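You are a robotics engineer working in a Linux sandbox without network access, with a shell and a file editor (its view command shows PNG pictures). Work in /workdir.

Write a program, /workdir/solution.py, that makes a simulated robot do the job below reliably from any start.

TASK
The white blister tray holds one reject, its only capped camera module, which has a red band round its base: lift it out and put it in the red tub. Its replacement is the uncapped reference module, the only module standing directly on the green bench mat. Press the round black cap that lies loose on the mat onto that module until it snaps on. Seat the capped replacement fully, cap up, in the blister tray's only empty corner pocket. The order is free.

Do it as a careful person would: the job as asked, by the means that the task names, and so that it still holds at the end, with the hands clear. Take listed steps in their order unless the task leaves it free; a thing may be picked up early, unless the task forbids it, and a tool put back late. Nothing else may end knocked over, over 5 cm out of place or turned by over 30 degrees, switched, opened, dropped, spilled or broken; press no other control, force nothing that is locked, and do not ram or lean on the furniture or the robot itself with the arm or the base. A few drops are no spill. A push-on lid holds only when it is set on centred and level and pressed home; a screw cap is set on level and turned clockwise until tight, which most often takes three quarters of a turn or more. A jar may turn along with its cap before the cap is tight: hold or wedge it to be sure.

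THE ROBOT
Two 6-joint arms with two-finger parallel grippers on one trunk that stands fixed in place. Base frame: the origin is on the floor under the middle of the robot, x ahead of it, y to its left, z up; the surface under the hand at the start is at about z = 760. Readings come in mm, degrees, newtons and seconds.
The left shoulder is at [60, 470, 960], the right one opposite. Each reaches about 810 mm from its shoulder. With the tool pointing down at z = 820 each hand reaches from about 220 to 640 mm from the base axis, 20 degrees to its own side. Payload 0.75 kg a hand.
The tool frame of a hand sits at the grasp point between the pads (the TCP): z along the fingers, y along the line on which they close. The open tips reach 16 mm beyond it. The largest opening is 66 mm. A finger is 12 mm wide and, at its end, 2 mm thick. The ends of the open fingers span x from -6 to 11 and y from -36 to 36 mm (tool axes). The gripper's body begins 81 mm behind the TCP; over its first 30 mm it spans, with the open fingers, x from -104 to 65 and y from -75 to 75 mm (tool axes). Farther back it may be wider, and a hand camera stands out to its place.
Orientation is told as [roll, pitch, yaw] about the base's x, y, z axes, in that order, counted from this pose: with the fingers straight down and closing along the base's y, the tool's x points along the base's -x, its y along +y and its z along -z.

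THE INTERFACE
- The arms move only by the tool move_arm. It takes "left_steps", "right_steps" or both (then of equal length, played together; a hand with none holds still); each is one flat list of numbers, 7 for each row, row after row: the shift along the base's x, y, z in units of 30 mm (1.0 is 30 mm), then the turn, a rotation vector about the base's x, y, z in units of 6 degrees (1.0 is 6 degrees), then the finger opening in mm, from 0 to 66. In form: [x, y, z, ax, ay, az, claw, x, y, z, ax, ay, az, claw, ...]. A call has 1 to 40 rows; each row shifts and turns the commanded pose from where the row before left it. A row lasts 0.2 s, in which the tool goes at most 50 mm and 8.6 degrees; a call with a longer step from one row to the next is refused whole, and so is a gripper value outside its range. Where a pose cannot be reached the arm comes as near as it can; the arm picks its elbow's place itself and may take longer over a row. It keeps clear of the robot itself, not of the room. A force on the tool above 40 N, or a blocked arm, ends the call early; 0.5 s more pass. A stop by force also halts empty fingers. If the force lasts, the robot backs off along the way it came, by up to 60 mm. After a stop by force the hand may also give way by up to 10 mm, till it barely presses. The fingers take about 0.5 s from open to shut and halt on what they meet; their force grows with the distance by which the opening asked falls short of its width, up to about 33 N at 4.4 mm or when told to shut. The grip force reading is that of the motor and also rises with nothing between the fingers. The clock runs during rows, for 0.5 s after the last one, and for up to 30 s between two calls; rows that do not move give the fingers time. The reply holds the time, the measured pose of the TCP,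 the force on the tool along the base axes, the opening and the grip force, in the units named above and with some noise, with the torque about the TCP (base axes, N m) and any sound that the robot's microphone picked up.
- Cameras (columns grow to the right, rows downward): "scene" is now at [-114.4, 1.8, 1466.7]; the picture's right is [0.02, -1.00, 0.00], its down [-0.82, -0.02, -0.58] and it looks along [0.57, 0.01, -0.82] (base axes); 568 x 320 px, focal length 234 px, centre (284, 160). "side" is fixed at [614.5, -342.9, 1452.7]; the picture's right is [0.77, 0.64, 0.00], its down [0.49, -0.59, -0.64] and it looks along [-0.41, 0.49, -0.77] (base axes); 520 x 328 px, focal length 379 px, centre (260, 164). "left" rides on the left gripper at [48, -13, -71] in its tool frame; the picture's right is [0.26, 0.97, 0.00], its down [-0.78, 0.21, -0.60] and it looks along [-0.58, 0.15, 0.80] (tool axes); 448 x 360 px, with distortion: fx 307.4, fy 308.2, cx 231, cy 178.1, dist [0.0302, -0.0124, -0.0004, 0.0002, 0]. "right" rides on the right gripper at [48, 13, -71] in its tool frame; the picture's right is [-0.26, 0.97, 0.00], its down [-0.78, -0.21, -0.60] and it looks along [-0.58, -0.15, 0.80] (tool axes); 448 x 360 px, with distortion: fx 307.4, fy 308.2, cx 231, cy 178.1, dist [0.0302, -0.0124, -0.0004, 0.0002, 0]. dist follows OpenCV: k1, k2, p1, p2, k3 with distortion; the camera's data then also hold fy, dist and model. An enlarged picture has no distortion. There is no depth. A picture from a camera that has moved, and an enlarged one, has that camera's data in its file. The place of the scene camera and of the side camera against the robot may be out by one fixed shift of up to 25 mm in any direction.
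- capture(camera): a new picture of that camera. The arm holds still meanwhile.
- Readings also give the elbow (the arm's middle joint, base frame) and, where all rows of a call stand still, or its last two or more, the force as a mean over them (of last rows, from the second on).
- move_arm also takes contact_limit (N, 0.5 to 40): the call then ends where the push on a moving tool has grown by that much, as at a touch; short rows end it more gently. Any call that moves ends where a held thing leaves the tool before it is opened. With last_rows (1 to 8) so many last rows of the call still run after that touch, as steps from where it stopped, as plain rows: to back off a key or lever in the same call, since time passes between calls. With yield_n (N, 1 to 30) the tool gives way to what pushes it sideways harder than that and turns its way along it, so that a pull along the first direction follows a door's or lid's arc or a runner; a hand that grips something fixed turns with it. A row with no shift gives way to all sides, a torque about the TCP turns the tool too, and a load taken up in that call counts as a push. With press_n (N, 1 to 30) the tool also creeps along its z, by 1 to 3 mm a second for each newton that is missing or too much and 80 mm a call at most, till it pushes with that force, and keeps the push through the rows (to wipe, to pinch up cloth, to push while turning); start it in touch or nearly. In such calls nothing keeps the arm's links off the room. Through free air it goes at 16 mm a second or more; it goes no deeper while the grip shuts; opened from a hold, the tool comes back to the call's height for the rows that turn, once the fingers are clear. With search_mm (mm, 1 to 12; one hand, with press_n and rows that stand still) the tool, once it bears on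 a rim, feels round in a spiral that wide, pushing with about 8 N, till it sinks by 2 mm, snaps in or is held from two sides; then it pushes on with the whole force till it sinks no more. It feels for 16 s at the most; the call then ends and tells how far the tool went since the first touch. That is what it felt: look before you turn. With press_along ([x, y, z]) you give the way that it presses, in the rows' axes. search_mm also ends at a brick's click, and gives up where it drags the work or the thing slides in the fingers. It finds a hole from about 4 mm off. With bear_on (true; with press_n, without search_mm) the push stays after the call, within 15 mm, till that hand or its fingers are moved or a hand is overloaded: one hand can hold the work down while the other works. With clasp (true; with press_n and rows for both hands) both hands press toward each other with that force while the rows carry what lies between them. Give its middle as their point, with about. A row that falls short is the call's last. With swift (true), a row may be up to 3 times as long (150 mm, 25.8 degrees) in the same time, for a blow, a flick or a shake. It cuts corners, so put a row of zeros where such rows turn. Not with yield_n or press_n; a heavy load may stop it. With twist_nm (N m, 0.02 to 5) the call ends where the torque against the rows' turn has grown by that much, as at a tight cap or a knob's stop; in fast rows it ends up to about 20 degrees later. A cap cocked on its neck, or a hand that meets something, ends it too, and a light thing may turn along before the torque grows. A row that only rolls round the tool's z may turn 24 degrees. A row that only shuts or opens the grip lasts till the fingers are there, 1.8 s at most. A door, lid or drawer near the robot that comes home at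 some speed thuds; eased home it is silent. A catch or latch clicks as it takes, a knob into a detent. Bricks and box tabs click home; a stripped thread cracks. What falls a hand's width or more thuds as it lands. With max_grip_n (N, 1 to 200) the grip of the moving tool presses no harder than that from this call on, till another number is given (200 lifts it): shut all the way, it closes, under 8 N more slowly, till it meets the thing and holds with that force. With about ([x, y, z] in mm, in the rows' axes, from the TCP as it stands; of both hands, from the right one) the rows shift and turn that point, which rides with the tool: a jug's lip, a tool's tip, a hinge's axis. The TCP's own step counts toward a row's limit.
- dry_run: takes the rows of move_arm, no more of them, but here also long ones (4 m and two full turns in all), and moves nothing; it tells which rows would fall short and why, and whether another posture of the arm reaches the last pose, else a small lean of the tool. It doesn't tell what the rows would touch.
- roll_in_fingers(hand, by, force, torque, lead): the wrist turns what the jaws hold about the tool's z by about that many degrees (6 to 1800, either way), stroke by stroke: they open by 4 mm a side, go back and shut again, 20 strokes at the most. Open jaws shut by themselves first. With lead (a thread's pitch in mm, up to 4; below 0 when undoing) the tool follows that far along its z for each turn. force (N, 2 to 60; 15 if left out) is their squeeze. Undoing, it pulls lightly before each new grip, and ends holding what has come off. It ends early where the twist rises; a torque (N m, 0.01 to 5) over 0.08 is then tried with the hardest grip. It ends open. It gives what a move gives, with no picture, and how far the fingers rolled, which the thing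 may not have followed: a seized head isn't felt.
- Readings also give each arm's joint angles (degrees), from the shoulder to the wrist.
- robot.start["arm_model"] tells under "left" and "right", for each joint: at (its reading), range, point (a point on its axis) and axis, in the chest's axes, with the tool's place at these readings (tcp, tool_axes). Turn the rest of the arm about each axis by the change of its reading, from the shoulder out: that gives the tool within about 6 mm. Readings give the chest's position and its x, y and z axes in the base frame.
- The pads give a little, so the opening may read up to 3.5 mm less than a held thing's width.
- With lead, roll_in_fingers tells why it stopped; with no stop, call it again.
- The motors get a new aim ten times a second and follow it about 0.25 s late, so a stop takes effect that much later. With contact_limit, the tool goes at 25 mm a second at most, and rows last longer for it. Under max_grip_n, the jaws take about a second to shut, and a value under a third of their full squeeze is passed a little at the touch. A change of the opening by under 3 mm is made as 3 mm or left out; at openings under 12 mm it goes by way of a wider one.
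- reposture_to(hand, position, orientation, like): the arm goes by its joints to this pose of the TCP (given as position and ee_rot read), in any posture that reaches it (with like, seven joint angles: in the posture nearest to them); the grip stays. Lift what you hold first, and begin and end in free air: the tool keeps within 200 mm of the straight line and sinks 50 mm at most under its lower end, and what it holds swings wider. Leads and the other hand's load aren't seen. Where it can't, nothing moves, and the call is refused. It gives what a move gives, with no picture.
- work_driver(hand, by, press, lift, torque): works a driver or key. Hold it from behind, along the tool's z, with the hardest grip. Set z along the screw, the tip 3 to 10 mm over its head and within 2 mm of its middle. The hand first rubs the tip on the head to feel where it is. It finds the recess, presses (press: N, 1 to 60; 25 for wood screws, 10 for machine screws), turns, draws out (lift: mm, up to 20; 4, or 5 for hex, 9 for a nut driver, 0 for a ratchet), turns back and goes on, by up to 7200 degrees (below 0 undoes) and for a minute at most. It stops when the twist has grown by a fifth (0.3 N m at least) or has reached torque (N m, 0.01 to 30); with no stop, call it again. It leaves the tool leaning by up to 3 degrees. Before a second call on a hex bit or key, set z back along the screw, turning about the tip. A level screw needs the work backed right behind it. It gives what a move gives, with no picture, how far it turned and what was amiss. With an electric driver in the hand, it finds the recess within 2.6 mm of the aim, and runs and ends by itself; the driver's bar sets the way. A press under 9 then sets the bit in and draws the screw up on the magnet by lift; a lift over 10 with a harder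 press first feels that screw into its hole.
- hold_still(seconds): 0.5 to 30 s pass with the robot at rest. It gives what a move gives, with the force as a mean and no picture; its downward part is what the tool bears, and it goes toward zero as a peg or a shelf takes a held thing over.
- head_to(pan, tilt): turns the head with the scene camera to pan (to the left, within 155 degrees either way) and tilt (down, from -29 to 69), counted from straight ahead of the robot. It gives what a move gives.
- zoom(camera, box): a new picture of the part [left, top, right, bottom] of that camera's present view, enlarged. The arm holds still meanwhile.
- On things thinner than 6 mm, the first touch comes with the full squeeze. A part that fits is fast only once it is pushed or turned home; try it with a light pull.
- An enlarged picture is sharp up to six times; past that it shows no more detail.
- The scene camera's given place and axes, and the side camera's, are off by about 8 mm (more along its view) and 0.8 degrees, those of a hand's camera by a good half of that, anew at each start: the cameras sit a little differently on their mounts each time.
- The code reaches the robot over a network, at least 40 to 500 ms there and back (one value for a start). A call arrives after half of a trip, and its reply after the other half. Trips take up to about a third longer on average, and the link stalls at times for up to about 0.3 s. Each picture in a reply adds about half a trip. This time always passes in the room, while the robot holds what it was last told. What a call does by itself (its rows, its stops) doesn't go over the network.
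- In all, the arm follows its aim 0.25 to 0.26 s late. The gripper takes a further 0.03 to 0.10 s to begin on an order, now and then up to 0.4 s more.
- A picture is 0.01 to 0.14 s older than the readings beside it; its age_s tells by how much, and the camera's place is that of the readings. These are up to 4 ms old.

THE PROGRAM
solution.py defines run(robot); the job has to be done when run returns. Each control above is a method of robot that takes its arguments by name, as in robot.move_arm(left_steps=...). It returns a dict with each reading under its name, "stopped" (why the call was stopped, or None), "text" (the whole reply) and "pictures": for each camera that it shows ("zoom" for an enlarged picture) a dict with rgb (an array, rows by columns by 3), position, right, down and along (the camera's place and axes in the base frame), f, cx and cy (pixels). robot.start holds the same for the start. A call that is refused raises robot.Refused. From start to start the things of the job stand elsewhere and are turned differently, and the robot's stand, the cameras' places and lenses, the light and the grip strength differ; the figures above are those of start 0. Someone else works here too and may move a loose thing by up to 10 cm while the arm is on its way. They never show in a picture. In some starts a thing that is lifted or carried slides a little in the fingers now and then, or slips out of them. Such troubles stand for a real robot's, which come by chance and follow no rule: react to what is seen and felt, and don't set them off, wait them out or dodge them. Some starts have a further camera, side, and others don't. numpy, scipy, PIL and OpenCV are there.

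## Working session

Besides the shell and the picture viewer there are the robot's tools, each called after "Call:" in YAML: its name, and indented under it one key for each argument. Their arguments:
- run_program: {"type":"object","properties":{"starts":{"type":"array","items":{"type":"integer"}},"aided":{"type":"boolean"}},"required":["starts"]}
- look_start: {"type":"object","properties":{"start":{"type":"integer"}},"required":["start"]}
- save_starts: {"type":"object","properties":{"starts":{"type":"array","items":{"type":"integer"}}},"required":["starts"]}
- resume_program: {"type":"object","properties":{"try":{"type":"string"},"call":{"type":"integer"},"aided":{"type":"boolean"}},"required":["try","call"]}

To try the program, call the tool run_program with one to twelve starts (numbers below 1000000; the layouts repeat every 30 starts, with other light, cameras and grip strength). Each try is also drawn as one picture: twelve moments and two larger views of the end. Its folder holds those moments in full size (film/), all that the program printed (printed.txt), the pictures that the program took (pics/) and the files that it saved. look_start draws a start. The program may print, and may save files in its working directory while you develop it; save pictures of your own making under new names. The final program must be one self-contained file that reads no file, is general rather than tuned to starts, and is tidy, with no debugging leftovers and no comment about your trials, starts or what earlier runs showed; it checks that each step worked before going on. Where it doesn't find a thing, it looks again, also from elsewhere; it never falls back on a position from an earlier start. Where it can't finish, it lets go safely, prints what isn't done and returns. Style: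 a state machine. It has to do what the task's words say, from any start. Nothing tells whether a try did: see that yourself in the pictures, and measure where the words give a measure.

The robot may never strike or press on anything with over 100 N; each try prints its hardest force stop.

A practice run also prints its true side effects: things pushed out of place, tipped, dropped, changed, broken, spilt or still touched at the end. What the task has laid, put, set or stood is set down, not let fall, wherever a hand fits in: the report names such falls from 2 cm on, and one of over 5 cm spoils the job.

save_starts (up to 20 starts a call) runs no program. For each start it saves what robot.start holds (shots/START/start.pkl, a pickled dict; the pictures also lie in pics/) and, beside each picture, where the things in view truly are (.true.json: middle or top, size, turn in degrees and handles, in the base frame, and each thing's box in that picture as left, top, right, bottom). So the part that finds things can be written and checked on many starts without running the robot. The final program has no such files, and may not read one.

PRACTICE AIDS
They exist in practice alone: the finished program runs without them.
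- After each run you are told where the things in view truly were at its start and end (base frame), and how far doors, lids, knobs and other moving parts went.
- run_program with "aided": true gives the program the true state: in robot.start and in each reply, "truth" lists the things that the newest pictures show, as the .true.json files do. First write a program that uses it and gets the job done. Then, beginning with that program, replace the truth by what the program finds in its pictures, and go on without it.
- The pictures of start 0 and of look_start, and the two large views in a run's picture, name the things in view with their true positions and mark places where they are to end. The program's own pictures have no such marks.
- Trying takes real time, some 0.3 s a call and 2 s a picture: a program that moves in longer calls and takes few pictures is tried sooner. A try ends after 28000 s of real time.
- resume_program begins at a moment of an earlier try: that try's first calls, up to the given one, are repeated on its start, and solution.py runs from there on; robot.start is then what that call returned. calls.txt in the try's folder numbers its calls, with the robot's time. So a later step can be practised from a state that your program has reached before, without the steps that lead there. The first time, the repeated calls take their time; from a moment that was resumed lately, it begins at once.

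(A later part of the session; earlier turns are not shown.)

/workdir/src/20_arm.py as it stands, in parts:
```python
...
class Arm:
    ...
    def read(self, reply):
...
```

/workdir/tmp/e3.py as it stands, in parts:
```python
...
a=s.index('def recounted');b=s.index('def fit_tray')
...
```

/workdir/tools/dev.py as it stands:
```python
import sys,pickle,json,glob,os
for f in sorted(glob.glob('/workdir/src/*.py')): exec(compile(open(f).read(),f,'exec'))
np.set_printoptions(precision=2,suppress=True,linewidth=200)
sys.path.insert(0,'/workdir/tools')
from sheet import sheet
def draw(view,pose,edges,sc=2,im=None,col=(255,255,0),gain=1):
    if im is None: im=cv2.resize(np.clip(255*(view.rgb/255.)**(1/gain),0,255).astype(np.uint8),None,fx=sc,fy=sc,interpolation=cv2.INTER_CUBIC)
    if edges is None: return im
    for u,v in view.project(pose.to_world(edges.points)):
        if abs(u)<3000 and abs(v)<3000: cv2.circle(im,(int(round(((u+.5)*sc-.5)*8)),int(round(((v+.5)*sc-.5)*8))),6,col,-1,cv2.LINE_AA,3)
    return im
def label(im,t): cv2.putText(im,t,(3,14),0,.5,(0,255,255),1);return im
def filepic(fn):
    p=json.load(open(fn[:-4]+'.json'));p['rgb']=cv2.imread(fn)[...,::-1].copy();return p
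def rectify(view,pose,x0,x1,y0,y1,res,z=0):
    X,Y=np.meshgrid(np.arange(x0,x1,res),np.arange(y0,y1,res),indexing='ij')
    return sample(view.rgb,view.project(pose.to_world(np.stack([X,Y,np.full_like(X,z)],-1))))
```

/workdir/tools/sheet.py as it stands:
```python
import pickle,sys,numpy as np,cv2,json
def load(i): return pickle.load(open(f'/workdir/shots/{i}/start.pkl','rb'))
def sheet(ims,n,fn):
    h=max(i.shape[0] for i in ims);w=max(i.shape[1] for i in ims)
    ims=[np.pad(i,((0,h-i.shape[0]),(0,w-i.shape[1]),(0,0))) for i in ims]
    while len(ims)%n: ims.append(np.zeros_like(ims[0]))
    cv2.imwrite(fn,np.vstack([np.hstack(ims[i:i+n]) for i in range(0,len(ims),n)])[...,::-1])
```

Call:
run_program:
  starts: [20,21,22,23,24,25,26,27,28,29]
  aided: false

```text
start 20: the program ran to its end; ended at 211 s after 148 calls; force stops 0; side effects: none; picture: runs/037_start20/film.png
truly, at the start (base frame, mm): red-banded reject module middle [382.0, -203.0, 771.0], turned -90.0 degrees; reject tub middle [304.0, 69.0, 777.0], turned 66.0 degrees; reference module middle [487.0, 63.0, 770.0], turned 121.0 degrees; fourth end pocket top [382.0, -136.0, 761.0], turned 90.0 degrees; round cap middle [420.0, 80.0, 766.0], turned -90.0 degrees; round cap middle [382.0, -203.0, 778.0], turned -90.0 degrees; camera module middle [450.0, -170.0, 771.0], turned 90.0 degrees; camera module middle [450.0, -204.0, 771.0], turned 88.0 degrees; camera module middle [449.0, -136.0, 771.0], turned 91.0 degrees; camera module middle [382.0, -270.0, 771.0], turned 90.0 degrees; camera module middle [449.0, -237.0, 771.0], turned 98.0 degrees; camera module middle [416.0, -271.0, 771.0], turned 88.0 degrees; camera module middle [484.0, -169.0, 771.0],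 turned 90.0 degrees; camera module middle [483.0, -204.0, 771.0], turned 95.0 degrees; camera module middle [483.0, -136.0, 771.0], turned 89.0 degrees; camera module middle [450.0, -271.0, 771.0], turned 93.0 degrees
truly, at the end (base frame, mm): red-banded reject module middle [304.0, 66.0, 774.0], turned -69.0 degrees; reject tub middle [304.0, 69.0, 777.0], turned 66.0 degrees; reference module middle [383.0, -138.0, 771.0], turned 144.0 degrees; fourth end pocket top [382.0, -136.0, 761.0], turned 90.0 degrees; camera module middle [382.0, -305.0, 771.0], turned 89.0 degrees; camera module middle [382.0, -271.0, 771.0], turned 90.0 degrees; camera module middle [416.0, -305.0, 771.0], turned 85.0 degrees; camera module middle [416.0, -271.0, 771.0], turned 88.0 degrees; camera module middle [450.0, -305.0, 771.0], turned 97.0 degrees; camera module middle [450.0, -271.0, 771.0], turned 93.0 degrees; camera module middle [449.0, -237.0, 771.0], turned 98.0 degrees; camera module middle [484.0, -304.0, 771.0], turned 86.0 degrees; camera module middle [484.0, -271.0, 771.0], turned 90.0 degrees; camera module middle [450.0, -204.0, 771.0], turned 88.0 degrees; round cap middle [383.0, -138.0, 778.0], turned -62.0 degrees; camera module middle [483.0, -237.0, 771.0], turned 98.0 degrees
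The job is done.

start 21: the program ran to its end; ended at 578 s after 475 calls; force stops 0; side effects: none; picture: runs/037_start21/film.png
truly, at the start (base frame, mm): red-banded reject module middle [382.0, -153.0, 771.0], turned -90.0 degrees; reject tub middle [339.0, 30.0, 777.0], turned 177.0 degrees; reference module middle [442.0, 65.0, 770.0], turned 75.0 degrees; fourth end pocket top [382.0, -86.0, 761.0], turned 90.0 degrees; round cap middle [420.0, 130.0, 766.0], turned -90.0 degrees; camera module middle [449.0, -86.0, 771.0], turned 91.0 degrees; camera module middle [483.0, -86.0, 771.0], turned 89.0 degrees; camera module middle [450.0, -120.0, 771.0], turned 90.0 degrees; round cap middle [382.0, -153.0, 778.0], turned -90.0 degrees; camera module middle [517.0, -86.0, 771.0], turned 85.0 degrees; camera module middle [484.0, -119.0, 771.0], turned 90.0 degrees; camera module middle [450.0, -154.0, 771.0], turned 88.0 degrees; round cap middle [614.0, 34.0, 785.0], turned -150.0 degrees; round cap middle [607.0, -1.0, 785.0], turned 80.0 degrees; camera module middle [382.0, -220.0, 771.0], turned 90.0 degrees; camera module middle [551.0, -86.0, 771.0], turned 96.0 degrees
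truly, at the end (base frame, mm): red-banded reject module middle [317.0, 81.0, 774.0], turned -70.0 degrees; reject tub middle [316.0, 82.0, 777.0], turned 177.0 degrees; reference module middle [384.0, -85.0, 771.0], turned 47.0 degrees; fourth end pocket top [382.0, -86.0, 761.0], turned 90.0 degrees; camera module middle [382.0, -255.0, 771.0], turned 89.0 degrees; camera module middle [382.0, -220.0, 771.0], turned 90.0 degrees; camera module middle [416.0, -254.0, 771.0], turned 85.0 degrees; camera module middle [416.0, -221.0, 771.0], turned 88.0 degrees; camera module middle [450.0, -255.0, 771.0], turned 97.0 degrees; camera module middle [450.0, -221.0, 771.0], turned 93.0 degrees; camera module middle [484.0, -254.0, 771.0], turned 86.0 degrees; camera module middle [449.0, -187.0, 771.0], turned 98.0 degrees; camera module middle [484.0, -221.0, 771.0], turned 90.0 degrees; camera module middle [517.0, -254.0, 771.0], turned 91.0 degrees; round cap middle [317.0, 81.0, 781.0], turned -70.0 degrees; camera module middle [450.0, -154.0, 771.0], turned 88.0 degrees
PICK_UP: the left arm was stopped: stopped in row 6 (left hand): the held thing left the tool; the commanded pose is now the measured one
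PICK_UP: the right arm was stopped: stopped in row 1 (right hand): the held thing left the tool; the commanded pose is now the measured one
PICK_UP: the right fingers are 0 mm apart, which is no part's width
PICK_UP: the right fingers are 1 mm apart, which is no part's width
PICK_UP: the right fingers are 0 mm apart, which is no part's width
PICK_UP: the right fingers are 0 mm apart, which is no part's width
PICK_UP: the right arm was stopped: stopped in row 3 (right hand): the held thing left the tool; the commanded pose is now the measured one
PICK_UP: the right fingers are 0 mm apart, which is no part's width
PICK_UP: the right fingers are 0 mm apart, which is no part's width
PICK_UP: the right fingers are 0 mm apart, which is no part's width
PICK_UP: the right fingers are 0 mm apart, which is no part's width
The job is done.

start 22: the program ran to its end; ended at 162 s after 161 calls; force stops 0; side effects: none; picture: runs/037_start22/film.png
truly, at the start (base frame, mm): red-banded reject module middle [382.0, -203.0, 771.0], turned -90.0 degrees; reject tub middle [308.0, 62.0, 777.0], turned 161.0 degrees; reference module middle [453.0, 34.0, 770.0], turned 180.0 degrees; fourth end pocket top [382.0, -136.0, 761.0], turned 90.0 degrees; round cap middle [420.0, 80.0, 766.0], turned -90.0 degrees; round cap middle [382.0, -203.0, 778.0], turned -90.0 degrees; camera module middle [382.0, -270.0, 771.0], turned 90.0 degrees; camera module middle [416.0, -271.0, 771.0], turned 88.0 degrees; camera module middle [450.0, -204.0, 771.0], turned 88.0 degrees; camera module middle [449.0, -237.0, 771.0], turned 98.0 degrees; camera module middle [450.0, -170.0, 771.0], turned 90.0 degrees; camera module middle [381.0, -305.0, 771.0], turned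 89.0 degrees; camera module middle [450.0, -271.0, 771.0], turned 93.0 degrees; camera module middle [449.0, -136.0, 771.0], turned 91.0 degrees; camera module middle [416.0, -304.0, 771.0], turned 85.0 degrees; camera module middle [483.0, -204.0, 771.0], turned 95.0 degrees
truly, at the end (base frame, mm): red-banded reject module middle [307.0, 61.0, 774.0], turned -69.0 degrees; reject tub middle [308.0, 62.0, 777.0], turned 161.0 degrees; reference module middle [384.0, -134.0, 771.0], turned -174.0 degrees; fourth end pocket top [384.0, -134.0, 761.0], turned 90.0 degrees; camera module middle [382.0, -303.0, 771.0], turned 88.0 degrees; camera module middle [382.0, -269.0, 771.0], turned 90.0 degrees; camera module middle [417.0, -303.0, 771.0], turned 85.0 degrees; camera module middle [417.0, -269.0, 771.0], turned 87.0 degrees; camera module middle [450.0, -304.0, 771.0], turned 96.0 degrees; camera module middle [451.0, -270.0, 771.0], turned 93.0 degrees; camera module middle [450.0, -236.0, 771.0], turned 98.0 degrees; camera module middle [484.0, -303.0, 771.0], turned 85.0 degrees; camera module middle [484.0, -270.0, 771.0], turned 89.0 degrees; camera module middle [451.0, -202.0, 771.0], turned 88.0 degrees; round cap middle [384.0, -134.0, 778.0], turned -89.0 degrees; camera module middle [484.0, -236.0, 771.0], turned 97.0 degrees
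The job is done.

start 23: the program ran to its end; ended at 223 s after 204 calls; force stops 0; side effects: none; picture: runs/037_start23/film.png
truly, at the start (base frame, mm): red-banded reject module middle [432.0, -153.0, 771.0], turned -90.0 degrees; reject tub middle [372.0, 29.0, 777.0], turned -136.0 degrees; reference module middle [472.0, 80.0, 770.0], turned -91.0 degrees; fourth end pocket top [432.0, -86.0, 761.0], turned 90.0 degrees; round cap middle [432.0, -153.0, 778.0], turned -90.0 degrees; round cap middle [470.0, 130.0, 766.0], turned -90.0 degrees; camera module middle [432.0, -220.0, 771.0], turned 90.0 degrees; camera module middle [431.0, -255.0, 771.0], turned 89.0 degrees; camera module middle [466.0, -221.0, 771.0], turned 88.0 degrees; camera module middle [466.0, -254.0, 771.0], turned 85.0 degrees; camera module middle [500.0, -221.0, 771.0], turned 93.0 degrees; camera module middle [499.0, -187.0, 771.0], turned 98.0 degrees; camera module middle [500.0, -255.0, 771.0], turned 97.0 degrees; camera module middle [500.0, -154.0, 771.0], turned 88.0 degrees; camera module middle [500.0, -120.0, 771.0], turned 90.0 degrees; camera module middle [534.0, -221.0, 771.0], turned 90.0 degrees
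truly, at the end (base frame, mm): red-banded reject module middle [377.0, 98.0, 774.0], turned -89.0 degrees; reject tub middle [375.0, 98.0, 777.0], turned -135.0 degrees; reference module middle [434.0, -84.0, 771.0], turned -118.0 degrees; fourth end pocket top [433.0, -85.0, 761.0], turned 90.0 degrees; camera module middle [432.0, -253.0, 771.0], turned 89.0 degrees; camera module middle [432.0, -219.0, 771.0], turned 90.0 degrees; camera module middle [466.0, -253.0, 771.0], turned 85.0 degrees; camera module middle [466.0, -220.0, 771.0], turned 88.0 degrees; camera module middle [500.0, -254.0, 771.0], turned 96.0 degrees; camera module middle [500.0, -220.0, 771.0], turned 93.0 degrees; round cap middle [377.0, 98.0, 781.0], turned -89.0 degrees; camera module middle [534.0, -254.0, 771.0], turned 86.0 degrees; camera module middle [500.0, -186.0, 771.0], turned 98.0 degrees; camera module middle [534.0, -220.0, 771.0], turned 89.0 degrees; camera module middle [500.0, -153.0, 771.0], turned 88.0 degrees; round cap middle [434.0, -84.0, 778.0], turned -114.0 degrees
The job is done.

start 24: the program ran to its end; ended at 267 s after 195 calls; force stops 0; side effects: none; picture: runs/037_start24/film.png
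truly, at the start (base frame, mm): red-banded reject module middle [432.0, -153.0, 771.0], turned -90.0 degrees; reject tub middle [375.0, 131.0, 777.0], turned -125.0 degrees; reference module middle [489.0, 64.0, 770.0], turned -122.0 degrees; fourth end pocket top [432.0, -86.0, 761.0], turned 90.0 degrees; round cap middle [432.0, -153.0, 778.0], turned -90.0 degrees; camera module middle [432.0, -220.0, 771.0], turned 90.0 degrees; camera module middle [431.0, -255.0, 771.0], turned 89.0 degrees; camera module middle [466.0, -221.0, 771.0], turned 88.0 degrees; camera module middle [500.0, -154.0, 771.0], turned 88.0 degrees; camera module middle [500.0, -120.0, 771.0], turned 90.0 degrees; camera module middle [499.0, -187.0, 771.0], turned 98.0 degrees; camera module middle [466.0, -254.0, 771.0], turned 85.0 degrees; camera module middle [499.0, -86.0, 771.0], turned 91.0 degrees; camera module middle [500.0, -221.0, 771.0], turned 93.0 degrees; camera module middle [533.0, -154.0, 771.0], turned 95.0 degrees; camera module middle [500.0, -255.0, 771.0], turned 97.0 degrees
truly, at the end (base frame, mm): red-banded reject module middle [378.0, 129.0, 774.0], turned -54.0 degrees; reject tub middle [375.0, 131.0, 777.0], turned -125.0 degrees; reference module middle [435.0, -82.0, 771.0], turned -147.0 degrees; fourth end pocket top [434.0, -84.0, 761.0], turned 90.0 degrees; camera module middle [432.0, -253.0, 771.0], turned 88.0 degrees; camera module middle [432.0, -218.0, 771.0], turned 90.0 degrees; camera module middle [466.0, -253.0, 771.0], turned 85.0 degrees; round cap middle [378.0, 129.0, 781.0], turned -54.0 degrees; camera module middle [467.0, -219.0, 771.0], turned 87.0 degrees; camera module middle [500.0, -253.0, 771.0], turned 96.0 degrees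; camera module middle [500.0, -219.0, 771.0], turned 93.0 degrees; camera module middle [534.0, -253.0, 771.0], turned 85.0 degrees; camera module middle [500.0, -185.0, 771.0], turned 98.0 degrees; camera module middle [534.0, -220.0, 771.0], turned 89.0 degrees; camera module middle [501.0, -152.0, 771.0], turned 88.0 degrees; camera module middle [567.0, -253.0, 771.0], turned 90.0 degrees
The job is done.

start 25: the program ran to its end; ended at 279 s after 240 calls; force stops 0; side effects: none; picture: runs/037_start25/film.png
truly, at the start (base frame, mm): red-banded reject module middle [432.0, -153.0, 771.0], turned -90.0 degrees; reject tub middle [355.0, 129.0, 777.0], turned 97.0 degrees; reference module middle [502.0, 85.0, 770.0], turned 115.0 degrees; fourth end pocket top [432.0, -86.0, 761.0], turned 90.0 degrees; round cap middle [432.0, -153.0, 778.0], turned -90.0 degrees; camera module middle [432.0, -220.0, 771.0], turned 90.0 degrees; camera module middle [431.0, -254.0, 771.0], turned 89.0 degrees; camera module middle [466.0, -221.0, 771.0], turned 88.0 degrees; camera module middle [500.0, -120.0, 771.0], turned 90.0 degrees; camera module middle [500.0, -154.0, 771.0], turned 88.0 degrees; camera module middle [499.0, -86.0, 771.0], turned 91.0 degrees; camera module middle [499.0, -187.0, 771.0], turned 98.0 degrees; camera module middle [466.0, -254.0, 771.0], turned 85.0 degrees; camera module middle [500.0, -221.0, 771.0], turned 93.0 degrees; camera module middle [533.0, -154.0, 771.0], turned 95.0 degrees; camera module middle [534.0, -119.0, 771.0], turned 90.0 degrees
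truly, at the end (base frame, mm): red-banded reject module middle [351.0, 120.0, 774.0], turned -98.0 degrees; reject tub middle [355.0, 129.0, 777.0], turned 97.0 degrees; reference module middle [432.0, -89.0, 771.0], turned 151.0 degrees; fourth end pocket top [432.0, -87.0, 761.0], turned 90.0 degrees; camera module middle [432.0, -256.0, 771.0], turned 89.0 degrees; camera module middle [432.0, -222.0, 771.0], turned 90.0 degrees; camera module middle [467.0, -256.0, 771.0], turned 86.0 degrees; round cap middle [351.0, 120.0, 781.0], turned -100.0 degrees; camera module middle [467.0, -222.0, 771.0], turned 88.0 degrees; camera module middle [501.0, -256.0, 771.0], turned 97.0 degrees; camera module middle [500.0, -222.0, 771.0], turned 93.0 degrees; camera module middle [534.0, -255.0, 771.0], turned 86.0 degrees; camera module middle [500.0, -188.0, 771.0], turned 98.0 degrees; camera module middle [534.0, -222.0, 771.0], turned 90.0 degrees; round cap middle [432.0, -89.0, 778.0], turned -51.0 degrees; camera module middle [500.0, -155.0, 771.0], turned 88.0 degrees
The job is done.

start 26: the program ran to its end; ended at 260 s after 230 calls; force stops 0; side effects: none; picture: runs/037_start26/film.png
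truly, at the start (base frame, mm): red-banded reject module middle [382.0, -153.0, 771.0], turned -90.0 degrees; reject tub middle [299.0, 27.0, 777.0], turned -153.0 degrees; reference module middle [469.0, 104.0, 770.0], turned -36.0 degrees; fourth end pocket top [382.0, -86.0, 761.0], turned 90.0 degrees; round cap middle [382.0, -153.0, 778.0], turned -90.0 degrees; camera module middle [382.0, -220.0, 771.0], turned 90.0 degrees; camera module middle [450.0, -120.0, 771.0], turned 90.0 degrees; camera module middle [450.0, -154.0, 771.0], turned 88.0 degrees; camera module middle [416.0, -221.0, 771.0], turned 88.0 degrees; camera module middle [449.0, -86.0, 771.0], turned 91.0 degrees; camera module middle [449.0, -187.0, 771.0], turned 98.0 degrees; camera module middle [381.0, -255.0, 771.0], turned 89.0 degrees; camera module middle [450.0, -221.0, 771.0], turned 93.0 degrees; camera module middle [416.0, -254.0, 771.0], turned 85.0 degrees; camera module middle [484.0, -119.0, 771.0], turned 90.0 degrees; camera module middle [483.0, -154.0, 771.0], turned 95.0 degrees
truly, at the end (base frame, mm): red-banded reject module middle [299.0, 26.0, 774.0], turned -91.0 degrees; reject tub middle [299.0, 27.0, 777.0], turned -153.0 degrees; reference module middle [385.0, -81.0, 771.0], turned -36.0 degrees; fourth end pocket top [383.0, -83.0, 761.0], turned 89.0 degrees; camera module middle [381.0, -252.0, 771.0], turned 88.0 degrees; camera module middle [381.0, -218.0, 771.0], turned 89.0 degrees; camera module middle [415.0, -252.0, 771.0], turned 85.0 degrees; camera module middle [416.0, -219.0, 771.0], turned 87.0 degrees; camera module middle [449.0, -253.0, 771.0], turned 96.0 degrees; camera module middle [450.0, -219.0, 771.0], turned 93.0 degrees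; camera module middle [483.0, -253.0, 771.0], turned 85.0 degrees; camera module middle [449.0, -185.0, 771.0], turned 98.0 degrees; camera module middle [483.0, -219.0, 771.0], turned 89.0 degrees; camera module middle [517.0, -253.0, 771.0], turned 90.0 degrees; camera module middle [450.0, -152.0, 771.0], turned 88.0 degrees; camera module middle [483.0, -185.0, 771.0], turned 97.0 degrees
PRESS_CAP: the cap was not heard to snap on
The job is done.

start 27: the program ran to its end; ended at 259 s after 183 calls; force stops 0; side effects: none; picture: runs/037_start27/film.png
truly, at the start (base frame, mm): red-banded reject module middle [382.0, -203.0, 771.0], turned -90.0 degrees; reject tub middle [305.0, 75.0, 777.0], turned 150.0 degrees; reference module middle [430.0, -40.0, 770.0], turned 149.0 degrees; fourth end pocket top [382.0, -136.0, 761.0], turned 90.0 degrees; round cap middle [420.0, 80.0, 766.0], turned -90.0 degrees; round cap middle [382.0, -203.0, 778.0], turned -90.0 degrees; camera module middle [382.0, -270.0, 771.0], turned 90.0 degrees; camera module middle [381.0, -305.0, 771.0], turned 89.0 degrees; camera module middle [416.0, -271.0, 771.0], turned 88.0 degrees; camera module middle [450.0, -204.0, 771.0], turned 88.0 degrees; camera module middle [450.0, -170.0, 771.0], turned 90.0 degrees; camera module middle [449.0, -237.0, 771.0], turned 98.0 degrees; camera module middle [449.0, -136.0, 771.0], turned 91.0 degrees; camera module middle [416.0, -304.0, 771.0], turned 85.0 degrees; camera module middle [450.0, -271.0, 771.0], turned 93.0 degrees; camera module middle [483.0, -204.0, 771.0], turned 95.0 degrees
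truly, at the end (base frame, mm): red-banded reject module middle [305.0, 67.0, 774.0], turned -65.0 degrees; reject tub middle [305.0, 75.0, 777.0], turned 151.0 degrees; reference module middle [386.0, -132.0, 771.0], turned 146.0 degrees; fourth end pocket top [385.0, -134.0, 761.0], turned 89.0 degrees; camera module middle [383.0, -303.0, 771.0], turned 88.0 degrees; camera module middle [383.0, -268.0, 771.0], turned 89.0 degrees; camera module middle [417.0, -303.0, 771.0], turned 85.0 degrees; camera module middle [417.0, -269.0, 771.0], turned 87.0 degrees; camera module middle [451.0, -303.0, 771.0], turned 96.0 degrees; camera module middle [451.0, -269.0, 771.0], turned 93.0 degrees; camera module middle [451.0, -236.0, 771.0], turned 98.0 degrees; camera module middle [485.0, -303.0, 771.0], turned 85.0 degrees; camera module middle [485.0, -270.0, 771.0], turned 89.0 degrees; camera module middle [452.0, -202.0, 771.0], turned 88.0 degrees; round cap middle [386.0, -132.0, 778.0], turned -96.0 degrees; camera module middle [485.0, -236.0, 771.0], turned 97.0 degrees
The job is done.

start 28: the program ran to its end; ended at 181 s after 153 calls; force stops 0; side effects: none; picture: runs/037_start28/film.png
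truly, at the start (base frame, mm): red-banded reject module middle [432.0, -153.0, 771.0], turned -90.0 degrees; reject tub middle [329.0, 21.0, 777.0], turned 129.0 degrees; reference module middle [464.0, 16.0, 770.0], turned -59.0 degrees; fourth end pocket top [432.0, -86.0, 761.0], turned 90.0 degrees; round cap middle [432.0, -153.0, 778.0], turned -90.0 degrees; camera module middle [432.0, -220.0, 771.0], turned 90.0 degrees; camera module middle [431.0, -254.0, 771.0], turned 89.0 degrees; camera module middle [466.0, -221.0, 771.0], turned 88.0 degrees; camera module middle [500.0, -154.0, 771.0], turned 88.0 degrees; camera module middle [466.0, -254.0, 771.0], turned 85.0 degrees; camera module middle [500.0, -120.0, 771.0], turned 90.0 degrees; camera module middle [499.0, -187.0, 771.0], turned 98.0 degrees; camera module middle [499.0, -86.0, 771.0], turned 91.0 degrees; round cap middle [470.0, 130.0, 766.0], turned -90.0 degrees; camera module middle [500.0, -221.0, 771.0], turned 93.0 degrees; camera module middle [500.0, -255.0, 771.0], turned 97.0 degrees
truly, at the end (base frame, mm): red-banded reject module middle [341.0, 29.0, 774.0], turned -73.0 degrees; reject tub middle [329.0, 21.0, 777.0], turned 129.0 degrees; reference module middle [435.0, -82.0, 771.0], turned -79.0 degrees; fourth end pocket top [434.0, -83.0, 761.0], turned 90.0 degrees; camera module middle [432.0, -252.0, 771.0], turned 88.0 degrees; camera module middle [432.0, -218.0, 771.0], turned 89.0 degrees; camera module middle [466.0, -252.0, 771.0], turned 85.0 degrees; camera module middle [467.0, -218.0, 771.0], turned 87.0 degrees; camera module middle [500.0, -253.0, 771.0], turned 96.0 degrees; camera module middle [500.0, -219.0, 771.0], turned 93.0 degrees; camera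 module middle [534.0, -253.0, 771.0], turned 85.0 degrees; camera module middle [500.0, -185.0, 771.0], turned 98.0 degrees; camera module middle [534.0, -219.0, 771.0], turned 89.0 degrees; camera module middle [501.0, -152.0, 771.0], turned 88.0 degrees; camera module middle [568.0, -253.0, 771.0], turned 90.0 degrees; round cap middle [435.0, -82.0, 778.0], turned -108.0 degrees
The job is done.

start 29: the program ran to its end; ended at 413 s after 270 calls; force stops 0; side effects: reject tub was pushed out of place; picture: runs/037_start29/film.png
truly, at the start (base frame, mm): red-banded reject module middle [432.0, -153.0, 771.0], turned -90.0 degrees; reject tub middle [352.0, 91.0, 777.0], turned -111.0 degrees; reference module middle [520.0, 24.0, 770.0], turned -19.0 degrees; fourth end pocket top [432.0, -86.0, 761.0], turned 90.0 degrees; round cap middle [432.0, -153.0, 778.0], turned -90.0 degrees; round cap middle [470.0, 130.0, 766.0], turned -90.0 degrees; camera module middle [432.0, -220.0, 771.0], turned 90.0 degrees; camera module middle [500.0, -120.0, 771.0], turned 90.0 degrees; camera module middle [499.0, -86.0, 771.0], turned 91.0 degrees; camera module middle [500.0, -154.0, 771.0], turned 88.0 degrees; camera module middle [466.0, -221.0, 771.0], turned 88.0 degrees; camera module middle [431.0, -255.0, 771.0], turned 89.0 degrees; camera module middle [499.0, -187.0, 771.0], turned 98.0 degrees; camera module middle [466.0, -254.0, 771.0], turned 85.0 degrees; camera module middle [534.0, -119.0, 771.0], turned 90.0 degrees; camera module middle [533.0, -86.0, 771.0], turned 89.0 degrees
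truly, at the end (base frame, mm): red-banded reject module middle [408.0, 60.0, 774.0], turned -78.0 degrees; reject tub middle [409.0, 57.0, 777.0], turned -92.0 degrees; reference module middle [433.0, -85.0, 771.0], turned -69.0 degrees; fourth end pocket top [432.0, -85.0, 761.0], turned 90.0 degrees; camera module middle [431.0, -254.0, 771.0], turned 89.0 degrees; camera module middle [432.0, -220.0, 771.0], turned 90.0 degrees; camera module middle [466.0, -254.0, 771.0], turned 85.0 degrees; camera module middle [466.0, -220.0, 771.0], turned 88.0 degrees; camera module middle [500.0, -254.0, 771.0], turned 97.0 degrees; camera module middle [500.0, -220.0, 771.0], turned 93.0 degrees; camera module middle [533.0, -254.0, 771.0], turned 86.0 degrees; camera module middle [499.0, -186.0, 771.0], turned 98.0 degrees; camera module middle [534.0, -220.0, 771.0], turned 89.0 degrees; camera module middle [500.0, -153.0, 771.0], turned 88.0 degrees; camera module middle [567.0, -254.0, 771.0], turned 91.0 degrees; round cap middle [433.0, -85.0, 778.0], turned -137.0 degrees
PRESS_CAP: the module is no longer where it was
PICK_UP: the right arm was stopped: stopped in row 6 (right hand): the held thing left the tool; the commanded pose is now the measured one
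The job is done.
```

View /workdir/runs/037_start29/film.png

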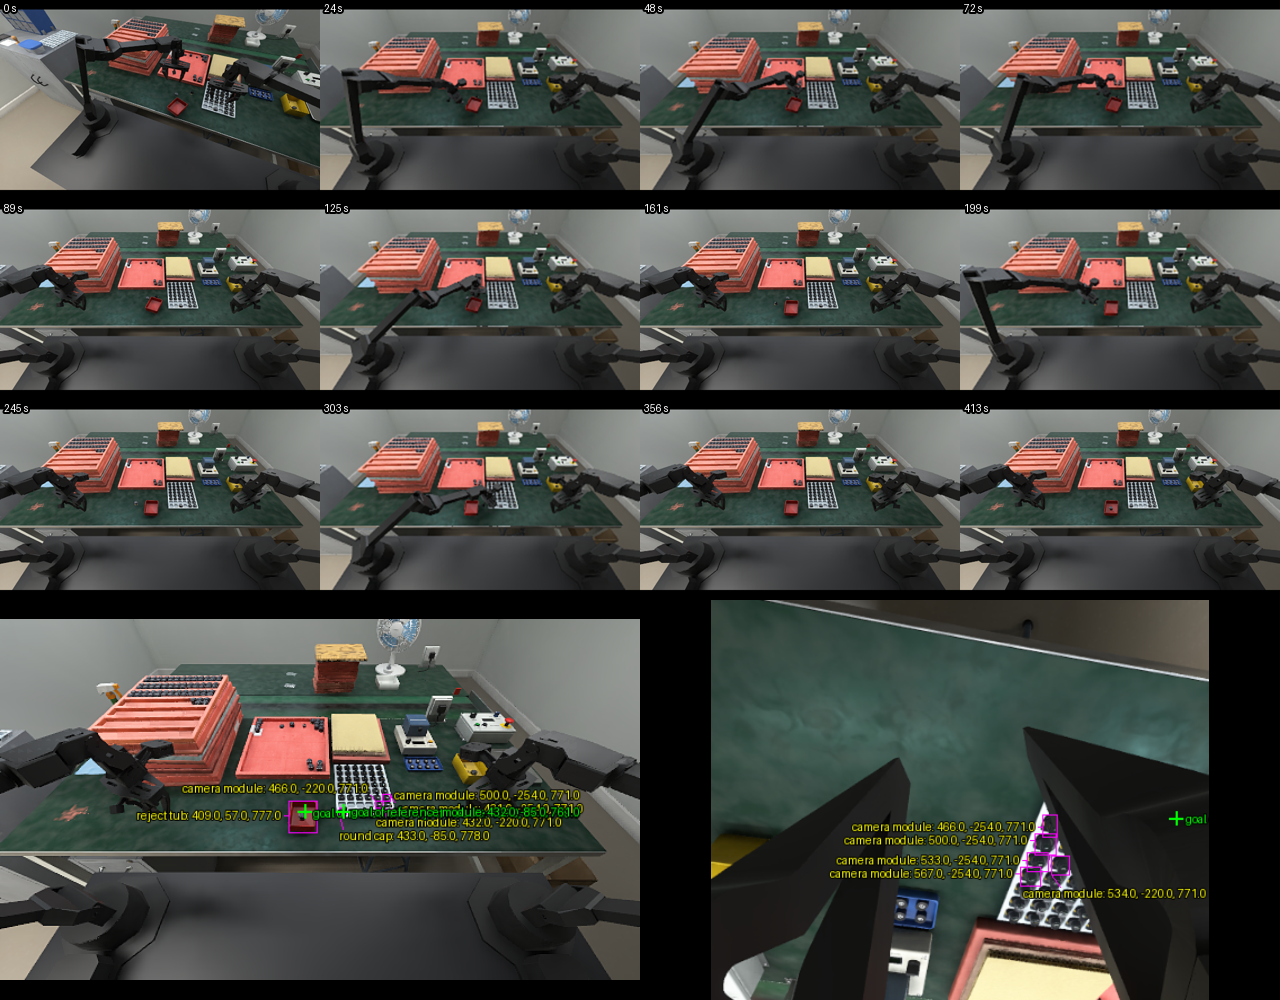

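```bash
cd /workdir; cp solution.py tmp/final_037.py; ls runs/037_start29/pics | wc -l; ls runs/037_start29/pics | tr '\n' ' ' | sed 's/\.png//g; s/[0-9]*_[a-z]*\.json //g' | cut -c1-1800; ls runs/037_start29/film; head -5 runs/037_start29/calls.txt
```

```text
252
000_left 000_right 000_scene 000_side 005_scene 006_zoom 007_zoom 008_zoom 009_zoom 010_zoom 013_left 014_zoom 016_zoom 019_zoom 021_zoom 024_zoom 026_zoom 031_zoom 034_left 036_left 038_left 040_zoom 042_zoom 046_zoom 048_zoom 051_zoom 053_zoom 071_scene 072_zoom 073_zoom 074_zoom 075_zoom 079_left 080_zoom 084_zoom 086_zoom 088_zoom 091_zoom 093_zoom 118_scene 119_zoom 120_zoom 121_zoom 122_zoom 126_left 127_zoom 130_zoom 133_zoom 135_zoom 137_zoom 139_zoom 144_zoom 147_left 148_zoom 150_zoom 151_zoom 153_left 154_zoom 155_zoom 156_zoom 158_left 159_zoom 162_zoom 164_zoom 166_zoom 168_zoom 170_zoom 172_zoom 175_zoom 177_zoom 187_scene 188_zoom 189_zoom 190_zoom 192_left 193_zoom 195_zoom 198_zoom 200_zoom 202_zoom 204_zoom 208_zoom 211_left 212_zoom 213_left 215_zoom 216_left 218_zoom 219_left 222_zoom 223_left 225_zoom 226_left 228_zoom 229_left 231_zoom 232_left 236_zoom 238_left 243_scene 244_zoom 245_zoom 246_zoom 247_zoom 249_right 250_zoom 252_zoom 254_zoom 257_zoom 259_zoom 261_zoom 271_scene 272_zoom 273_zoom 275_right 276_zoom 278_zoom 280_zoom 282_zoom 284_zoom 287_zoom 292_right 304_scene 305_zoom 306_zoom 307_zoom 
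00_0s.png
01_24s.png
02_48s.png
03_72s.png
04_89s.png
05_125s.png
06_161s.png
07_199s.png
08_245s.png
09_303s.png
10_356s.png
11_413s.png
1 3.0 s move_arm
2 6.3 s move_arm
3 8.1 s head_to
4 8.4 s capture
5 9.2 s zoom
```

```bash
cd /workdir; cat > tmp/v1.py <<'E'
exec(open('/workdir/tools/dev.py').read())
run=sys.argv[1];ims=[]
for n in sys.argv[3:]:
    f=glob.glob(f'runs/{run}/pics/{int(n):03d}_*.png')[0];p=filepic(f)
    im=cv2.resize(np.clip(255*(p['rgb']/255.)**0.75,0,255).astype(np.uint8),(420,int(420*p['rgb'].shape[0]/p['rgb'].shape[1])),interpolation=cv2.INTER_AREA)
    im=np.pad(im,((0,338-im.shape[0]),(0,0),(0,0)))
    ims.append(label(im,f"{n} {np.round(p['position']).astype(int)}"))
sheet(ims,int(sys.argv[2]),'tmp/a.png')
E
python3 tmp/v1.py 037_start29 4 7 34 38 40 53 73 79 80 93 120 126 189; sed -n '52,120p' runs/037_start29/calls.txt | awk '{printf "%s:%s%s ",$1,$2,substr($4,1,1)}'
```

```text
52:78.7m 53:80.4m 54:82.9m 55:87.1m 56:88.5h 57:88.9c 58:89.8z 59:90.7z 60:91.8z 61:92.3z 62:105.3m 63:106.7m 64:107.1c 65:107.7z 66:110.6m 67:112.0m 68:112.3z 69:114.2m 70:114.6z 71:116.4m 72:116.8z 73:118.5m 74:119.0z 75:120.7m 76:121.1z 77:123.9m 78:125.4m 79:127.7m 80:129.2m 81:131.3m 82:132.7m 83:134.8m 84:138.5m 85:140.5m 86:142.8m 87:144.6m 88:146.3m 89:148.1m 90:149.8m 91:151.5m 92:153.3m 93:155.8m 94:159.3m 95:160.8h 96:161.2c 97:162.0z 98:163.0z 99:164.1z 100:164.7z 101:170.1m 102:171.4m 103:171.8c 104:172.5z 105:175.9m 106:177.2m 107:177.6z 108:179.5m 109:180.0z 110:181.8m 111:182.2z 112:184.0m 113:184.5z 114:186.2m 115:186.6z 116:189.1m 117:190.6m 118:192.9m 119:193.4z 120:196.9m 
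```

View /workdir/tmp/a.png

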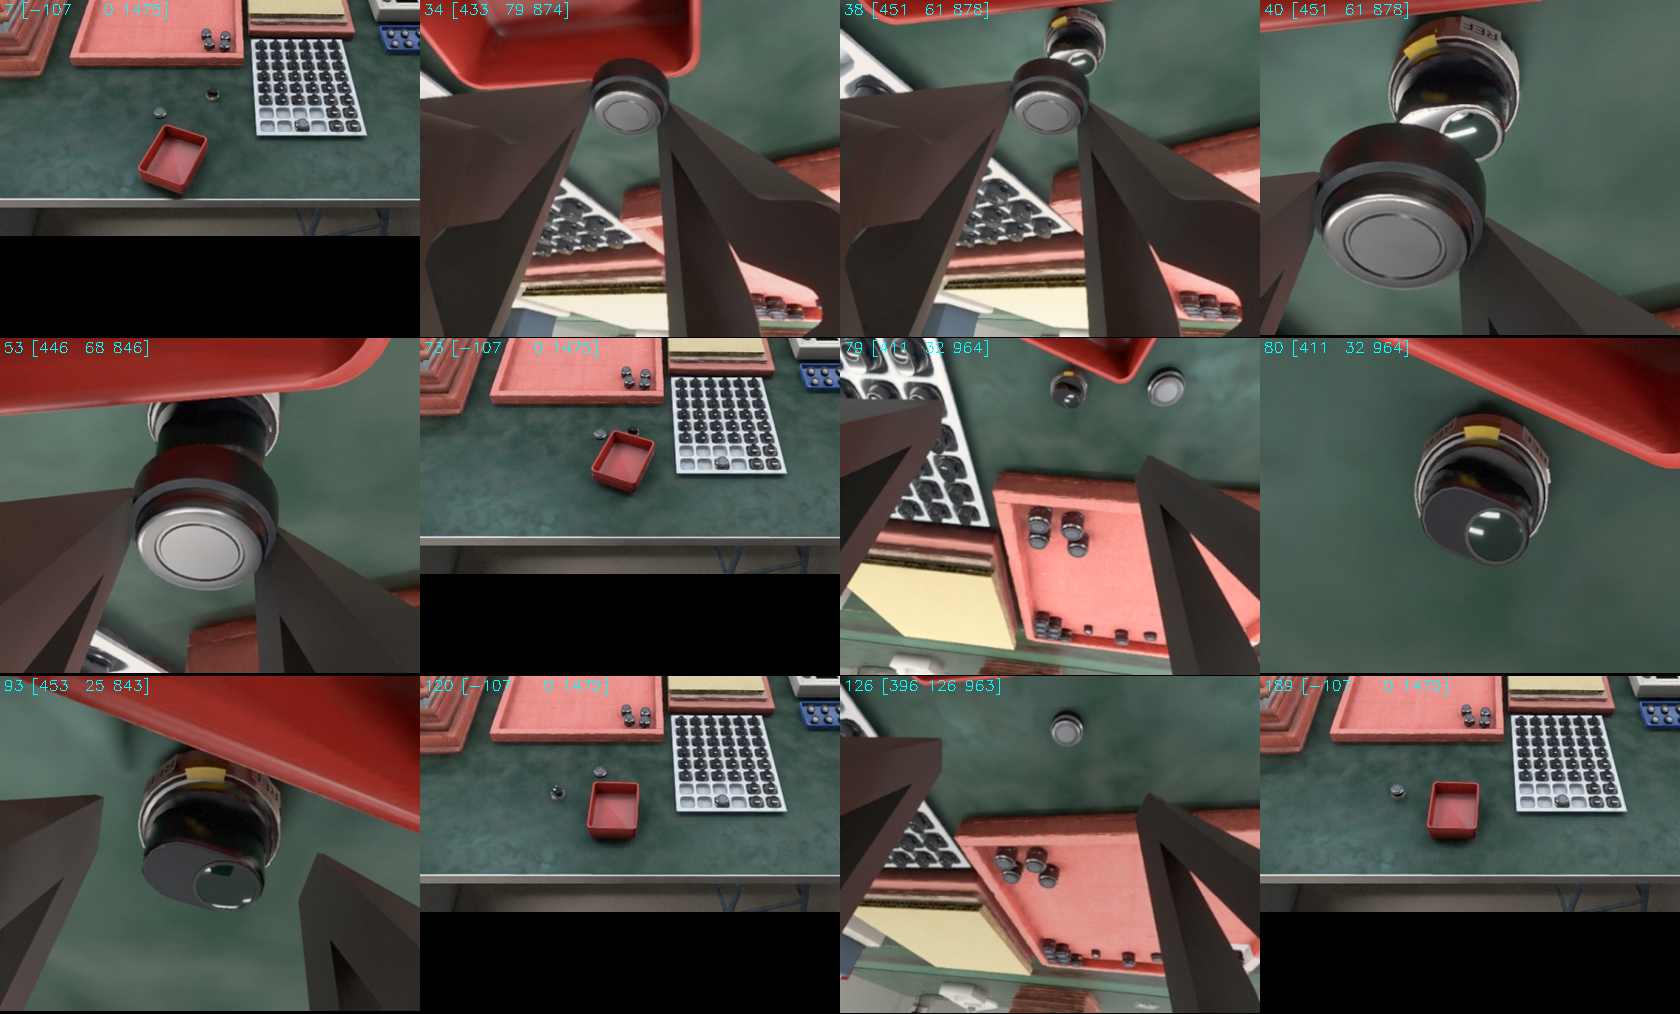

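```bash
cd /workdir; ls; ls runs | tail -15; wc -l solution.py src/*; cat runs/037_start21/printed.txt; ls runs/037_start21; cat tmp/v1.py
```

```text
pics
runs
shots
solution.py
src
src_bak_026
src_bak_030
src_bak_033
src_bak_035
src_bak_036
start0
tmp
tools
036_start165
036_start166
036_start167
036_start168
036_start169
037_start20
037_start21
037_start22
037_start23
037_start24
037_start25
037_start26
037_start27
037_start28
037_start29
  1933 solution.py
   197 src/10_core.py
   177 src/20_arm.py
   160 src/30_fit.py
   240 src/40_models.py
   220 src/50_find.py
   127 src/60_survey.py
   383 src/70_hand.py
   144 src/80_plan.py
   313 src/90_job.py
  3894 total
PICK_UP: the left arm was stopped: stopped in row 6 (left hand): the held thing left the tool; the commanded pose is now the measured one
PICK_UP: the right arm was stopped: stopped in row 1 (right hand): the held thing left the tool; the commanded pose is now the measured one
PICK_UP: the right fingers are 0 mm apart, which is no part's width
PICK_UP: the right fingers are 1 mm apart, which is no part's width
PICK_UP: the right fingers are 0 mm apart, which is no part's width
PICK_UP: the right fingers are 0 mm apart, which is no part's width
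PICK_UP: the right arm was stopped: stopped in row 3 (right hand): the held thing left the tool; the commanded pose is now the measured one
PICK_UP: the right fingers are 0 mm apart, which is no part's width
PICK_UP: the right fingers are 0 mm apart, which is no part's width
PICK_UP: the right fingers are 0 mm apart, which is no part's width
PICK_UP: the right fingers are 0 mm apart, which is no part's width
The job is done.
calls.txt
film
film.png
pics
printed.txt
solution.py
exec(open('/workdir/tools/dev.py').read())
run=sys.argv[1];ims=[]
for n in sys.argv[3:]:
    f=glob.glob(f'runs/{run}/pics/{int(n):03d}_*.png')[0];p=filepic(f)
    im=cv2.resize(np.clip(255*(p['rgb']/255.)**0.75,0,255).astype(np.uint8),(420,int(420*p['rgb'].shape[0]/p['rgb'].shape[1])),interpolation=cv2.INTER_AREA)
    im=np.pad(im,((0,338-im.shape[0]),(0,0),(0,0)))
    ims.append(label(im,f"{n} {np.round(p['position']).astype(int)}"))
sheet(ims,int(sys.argv[2]),'tmp/a.png')
```

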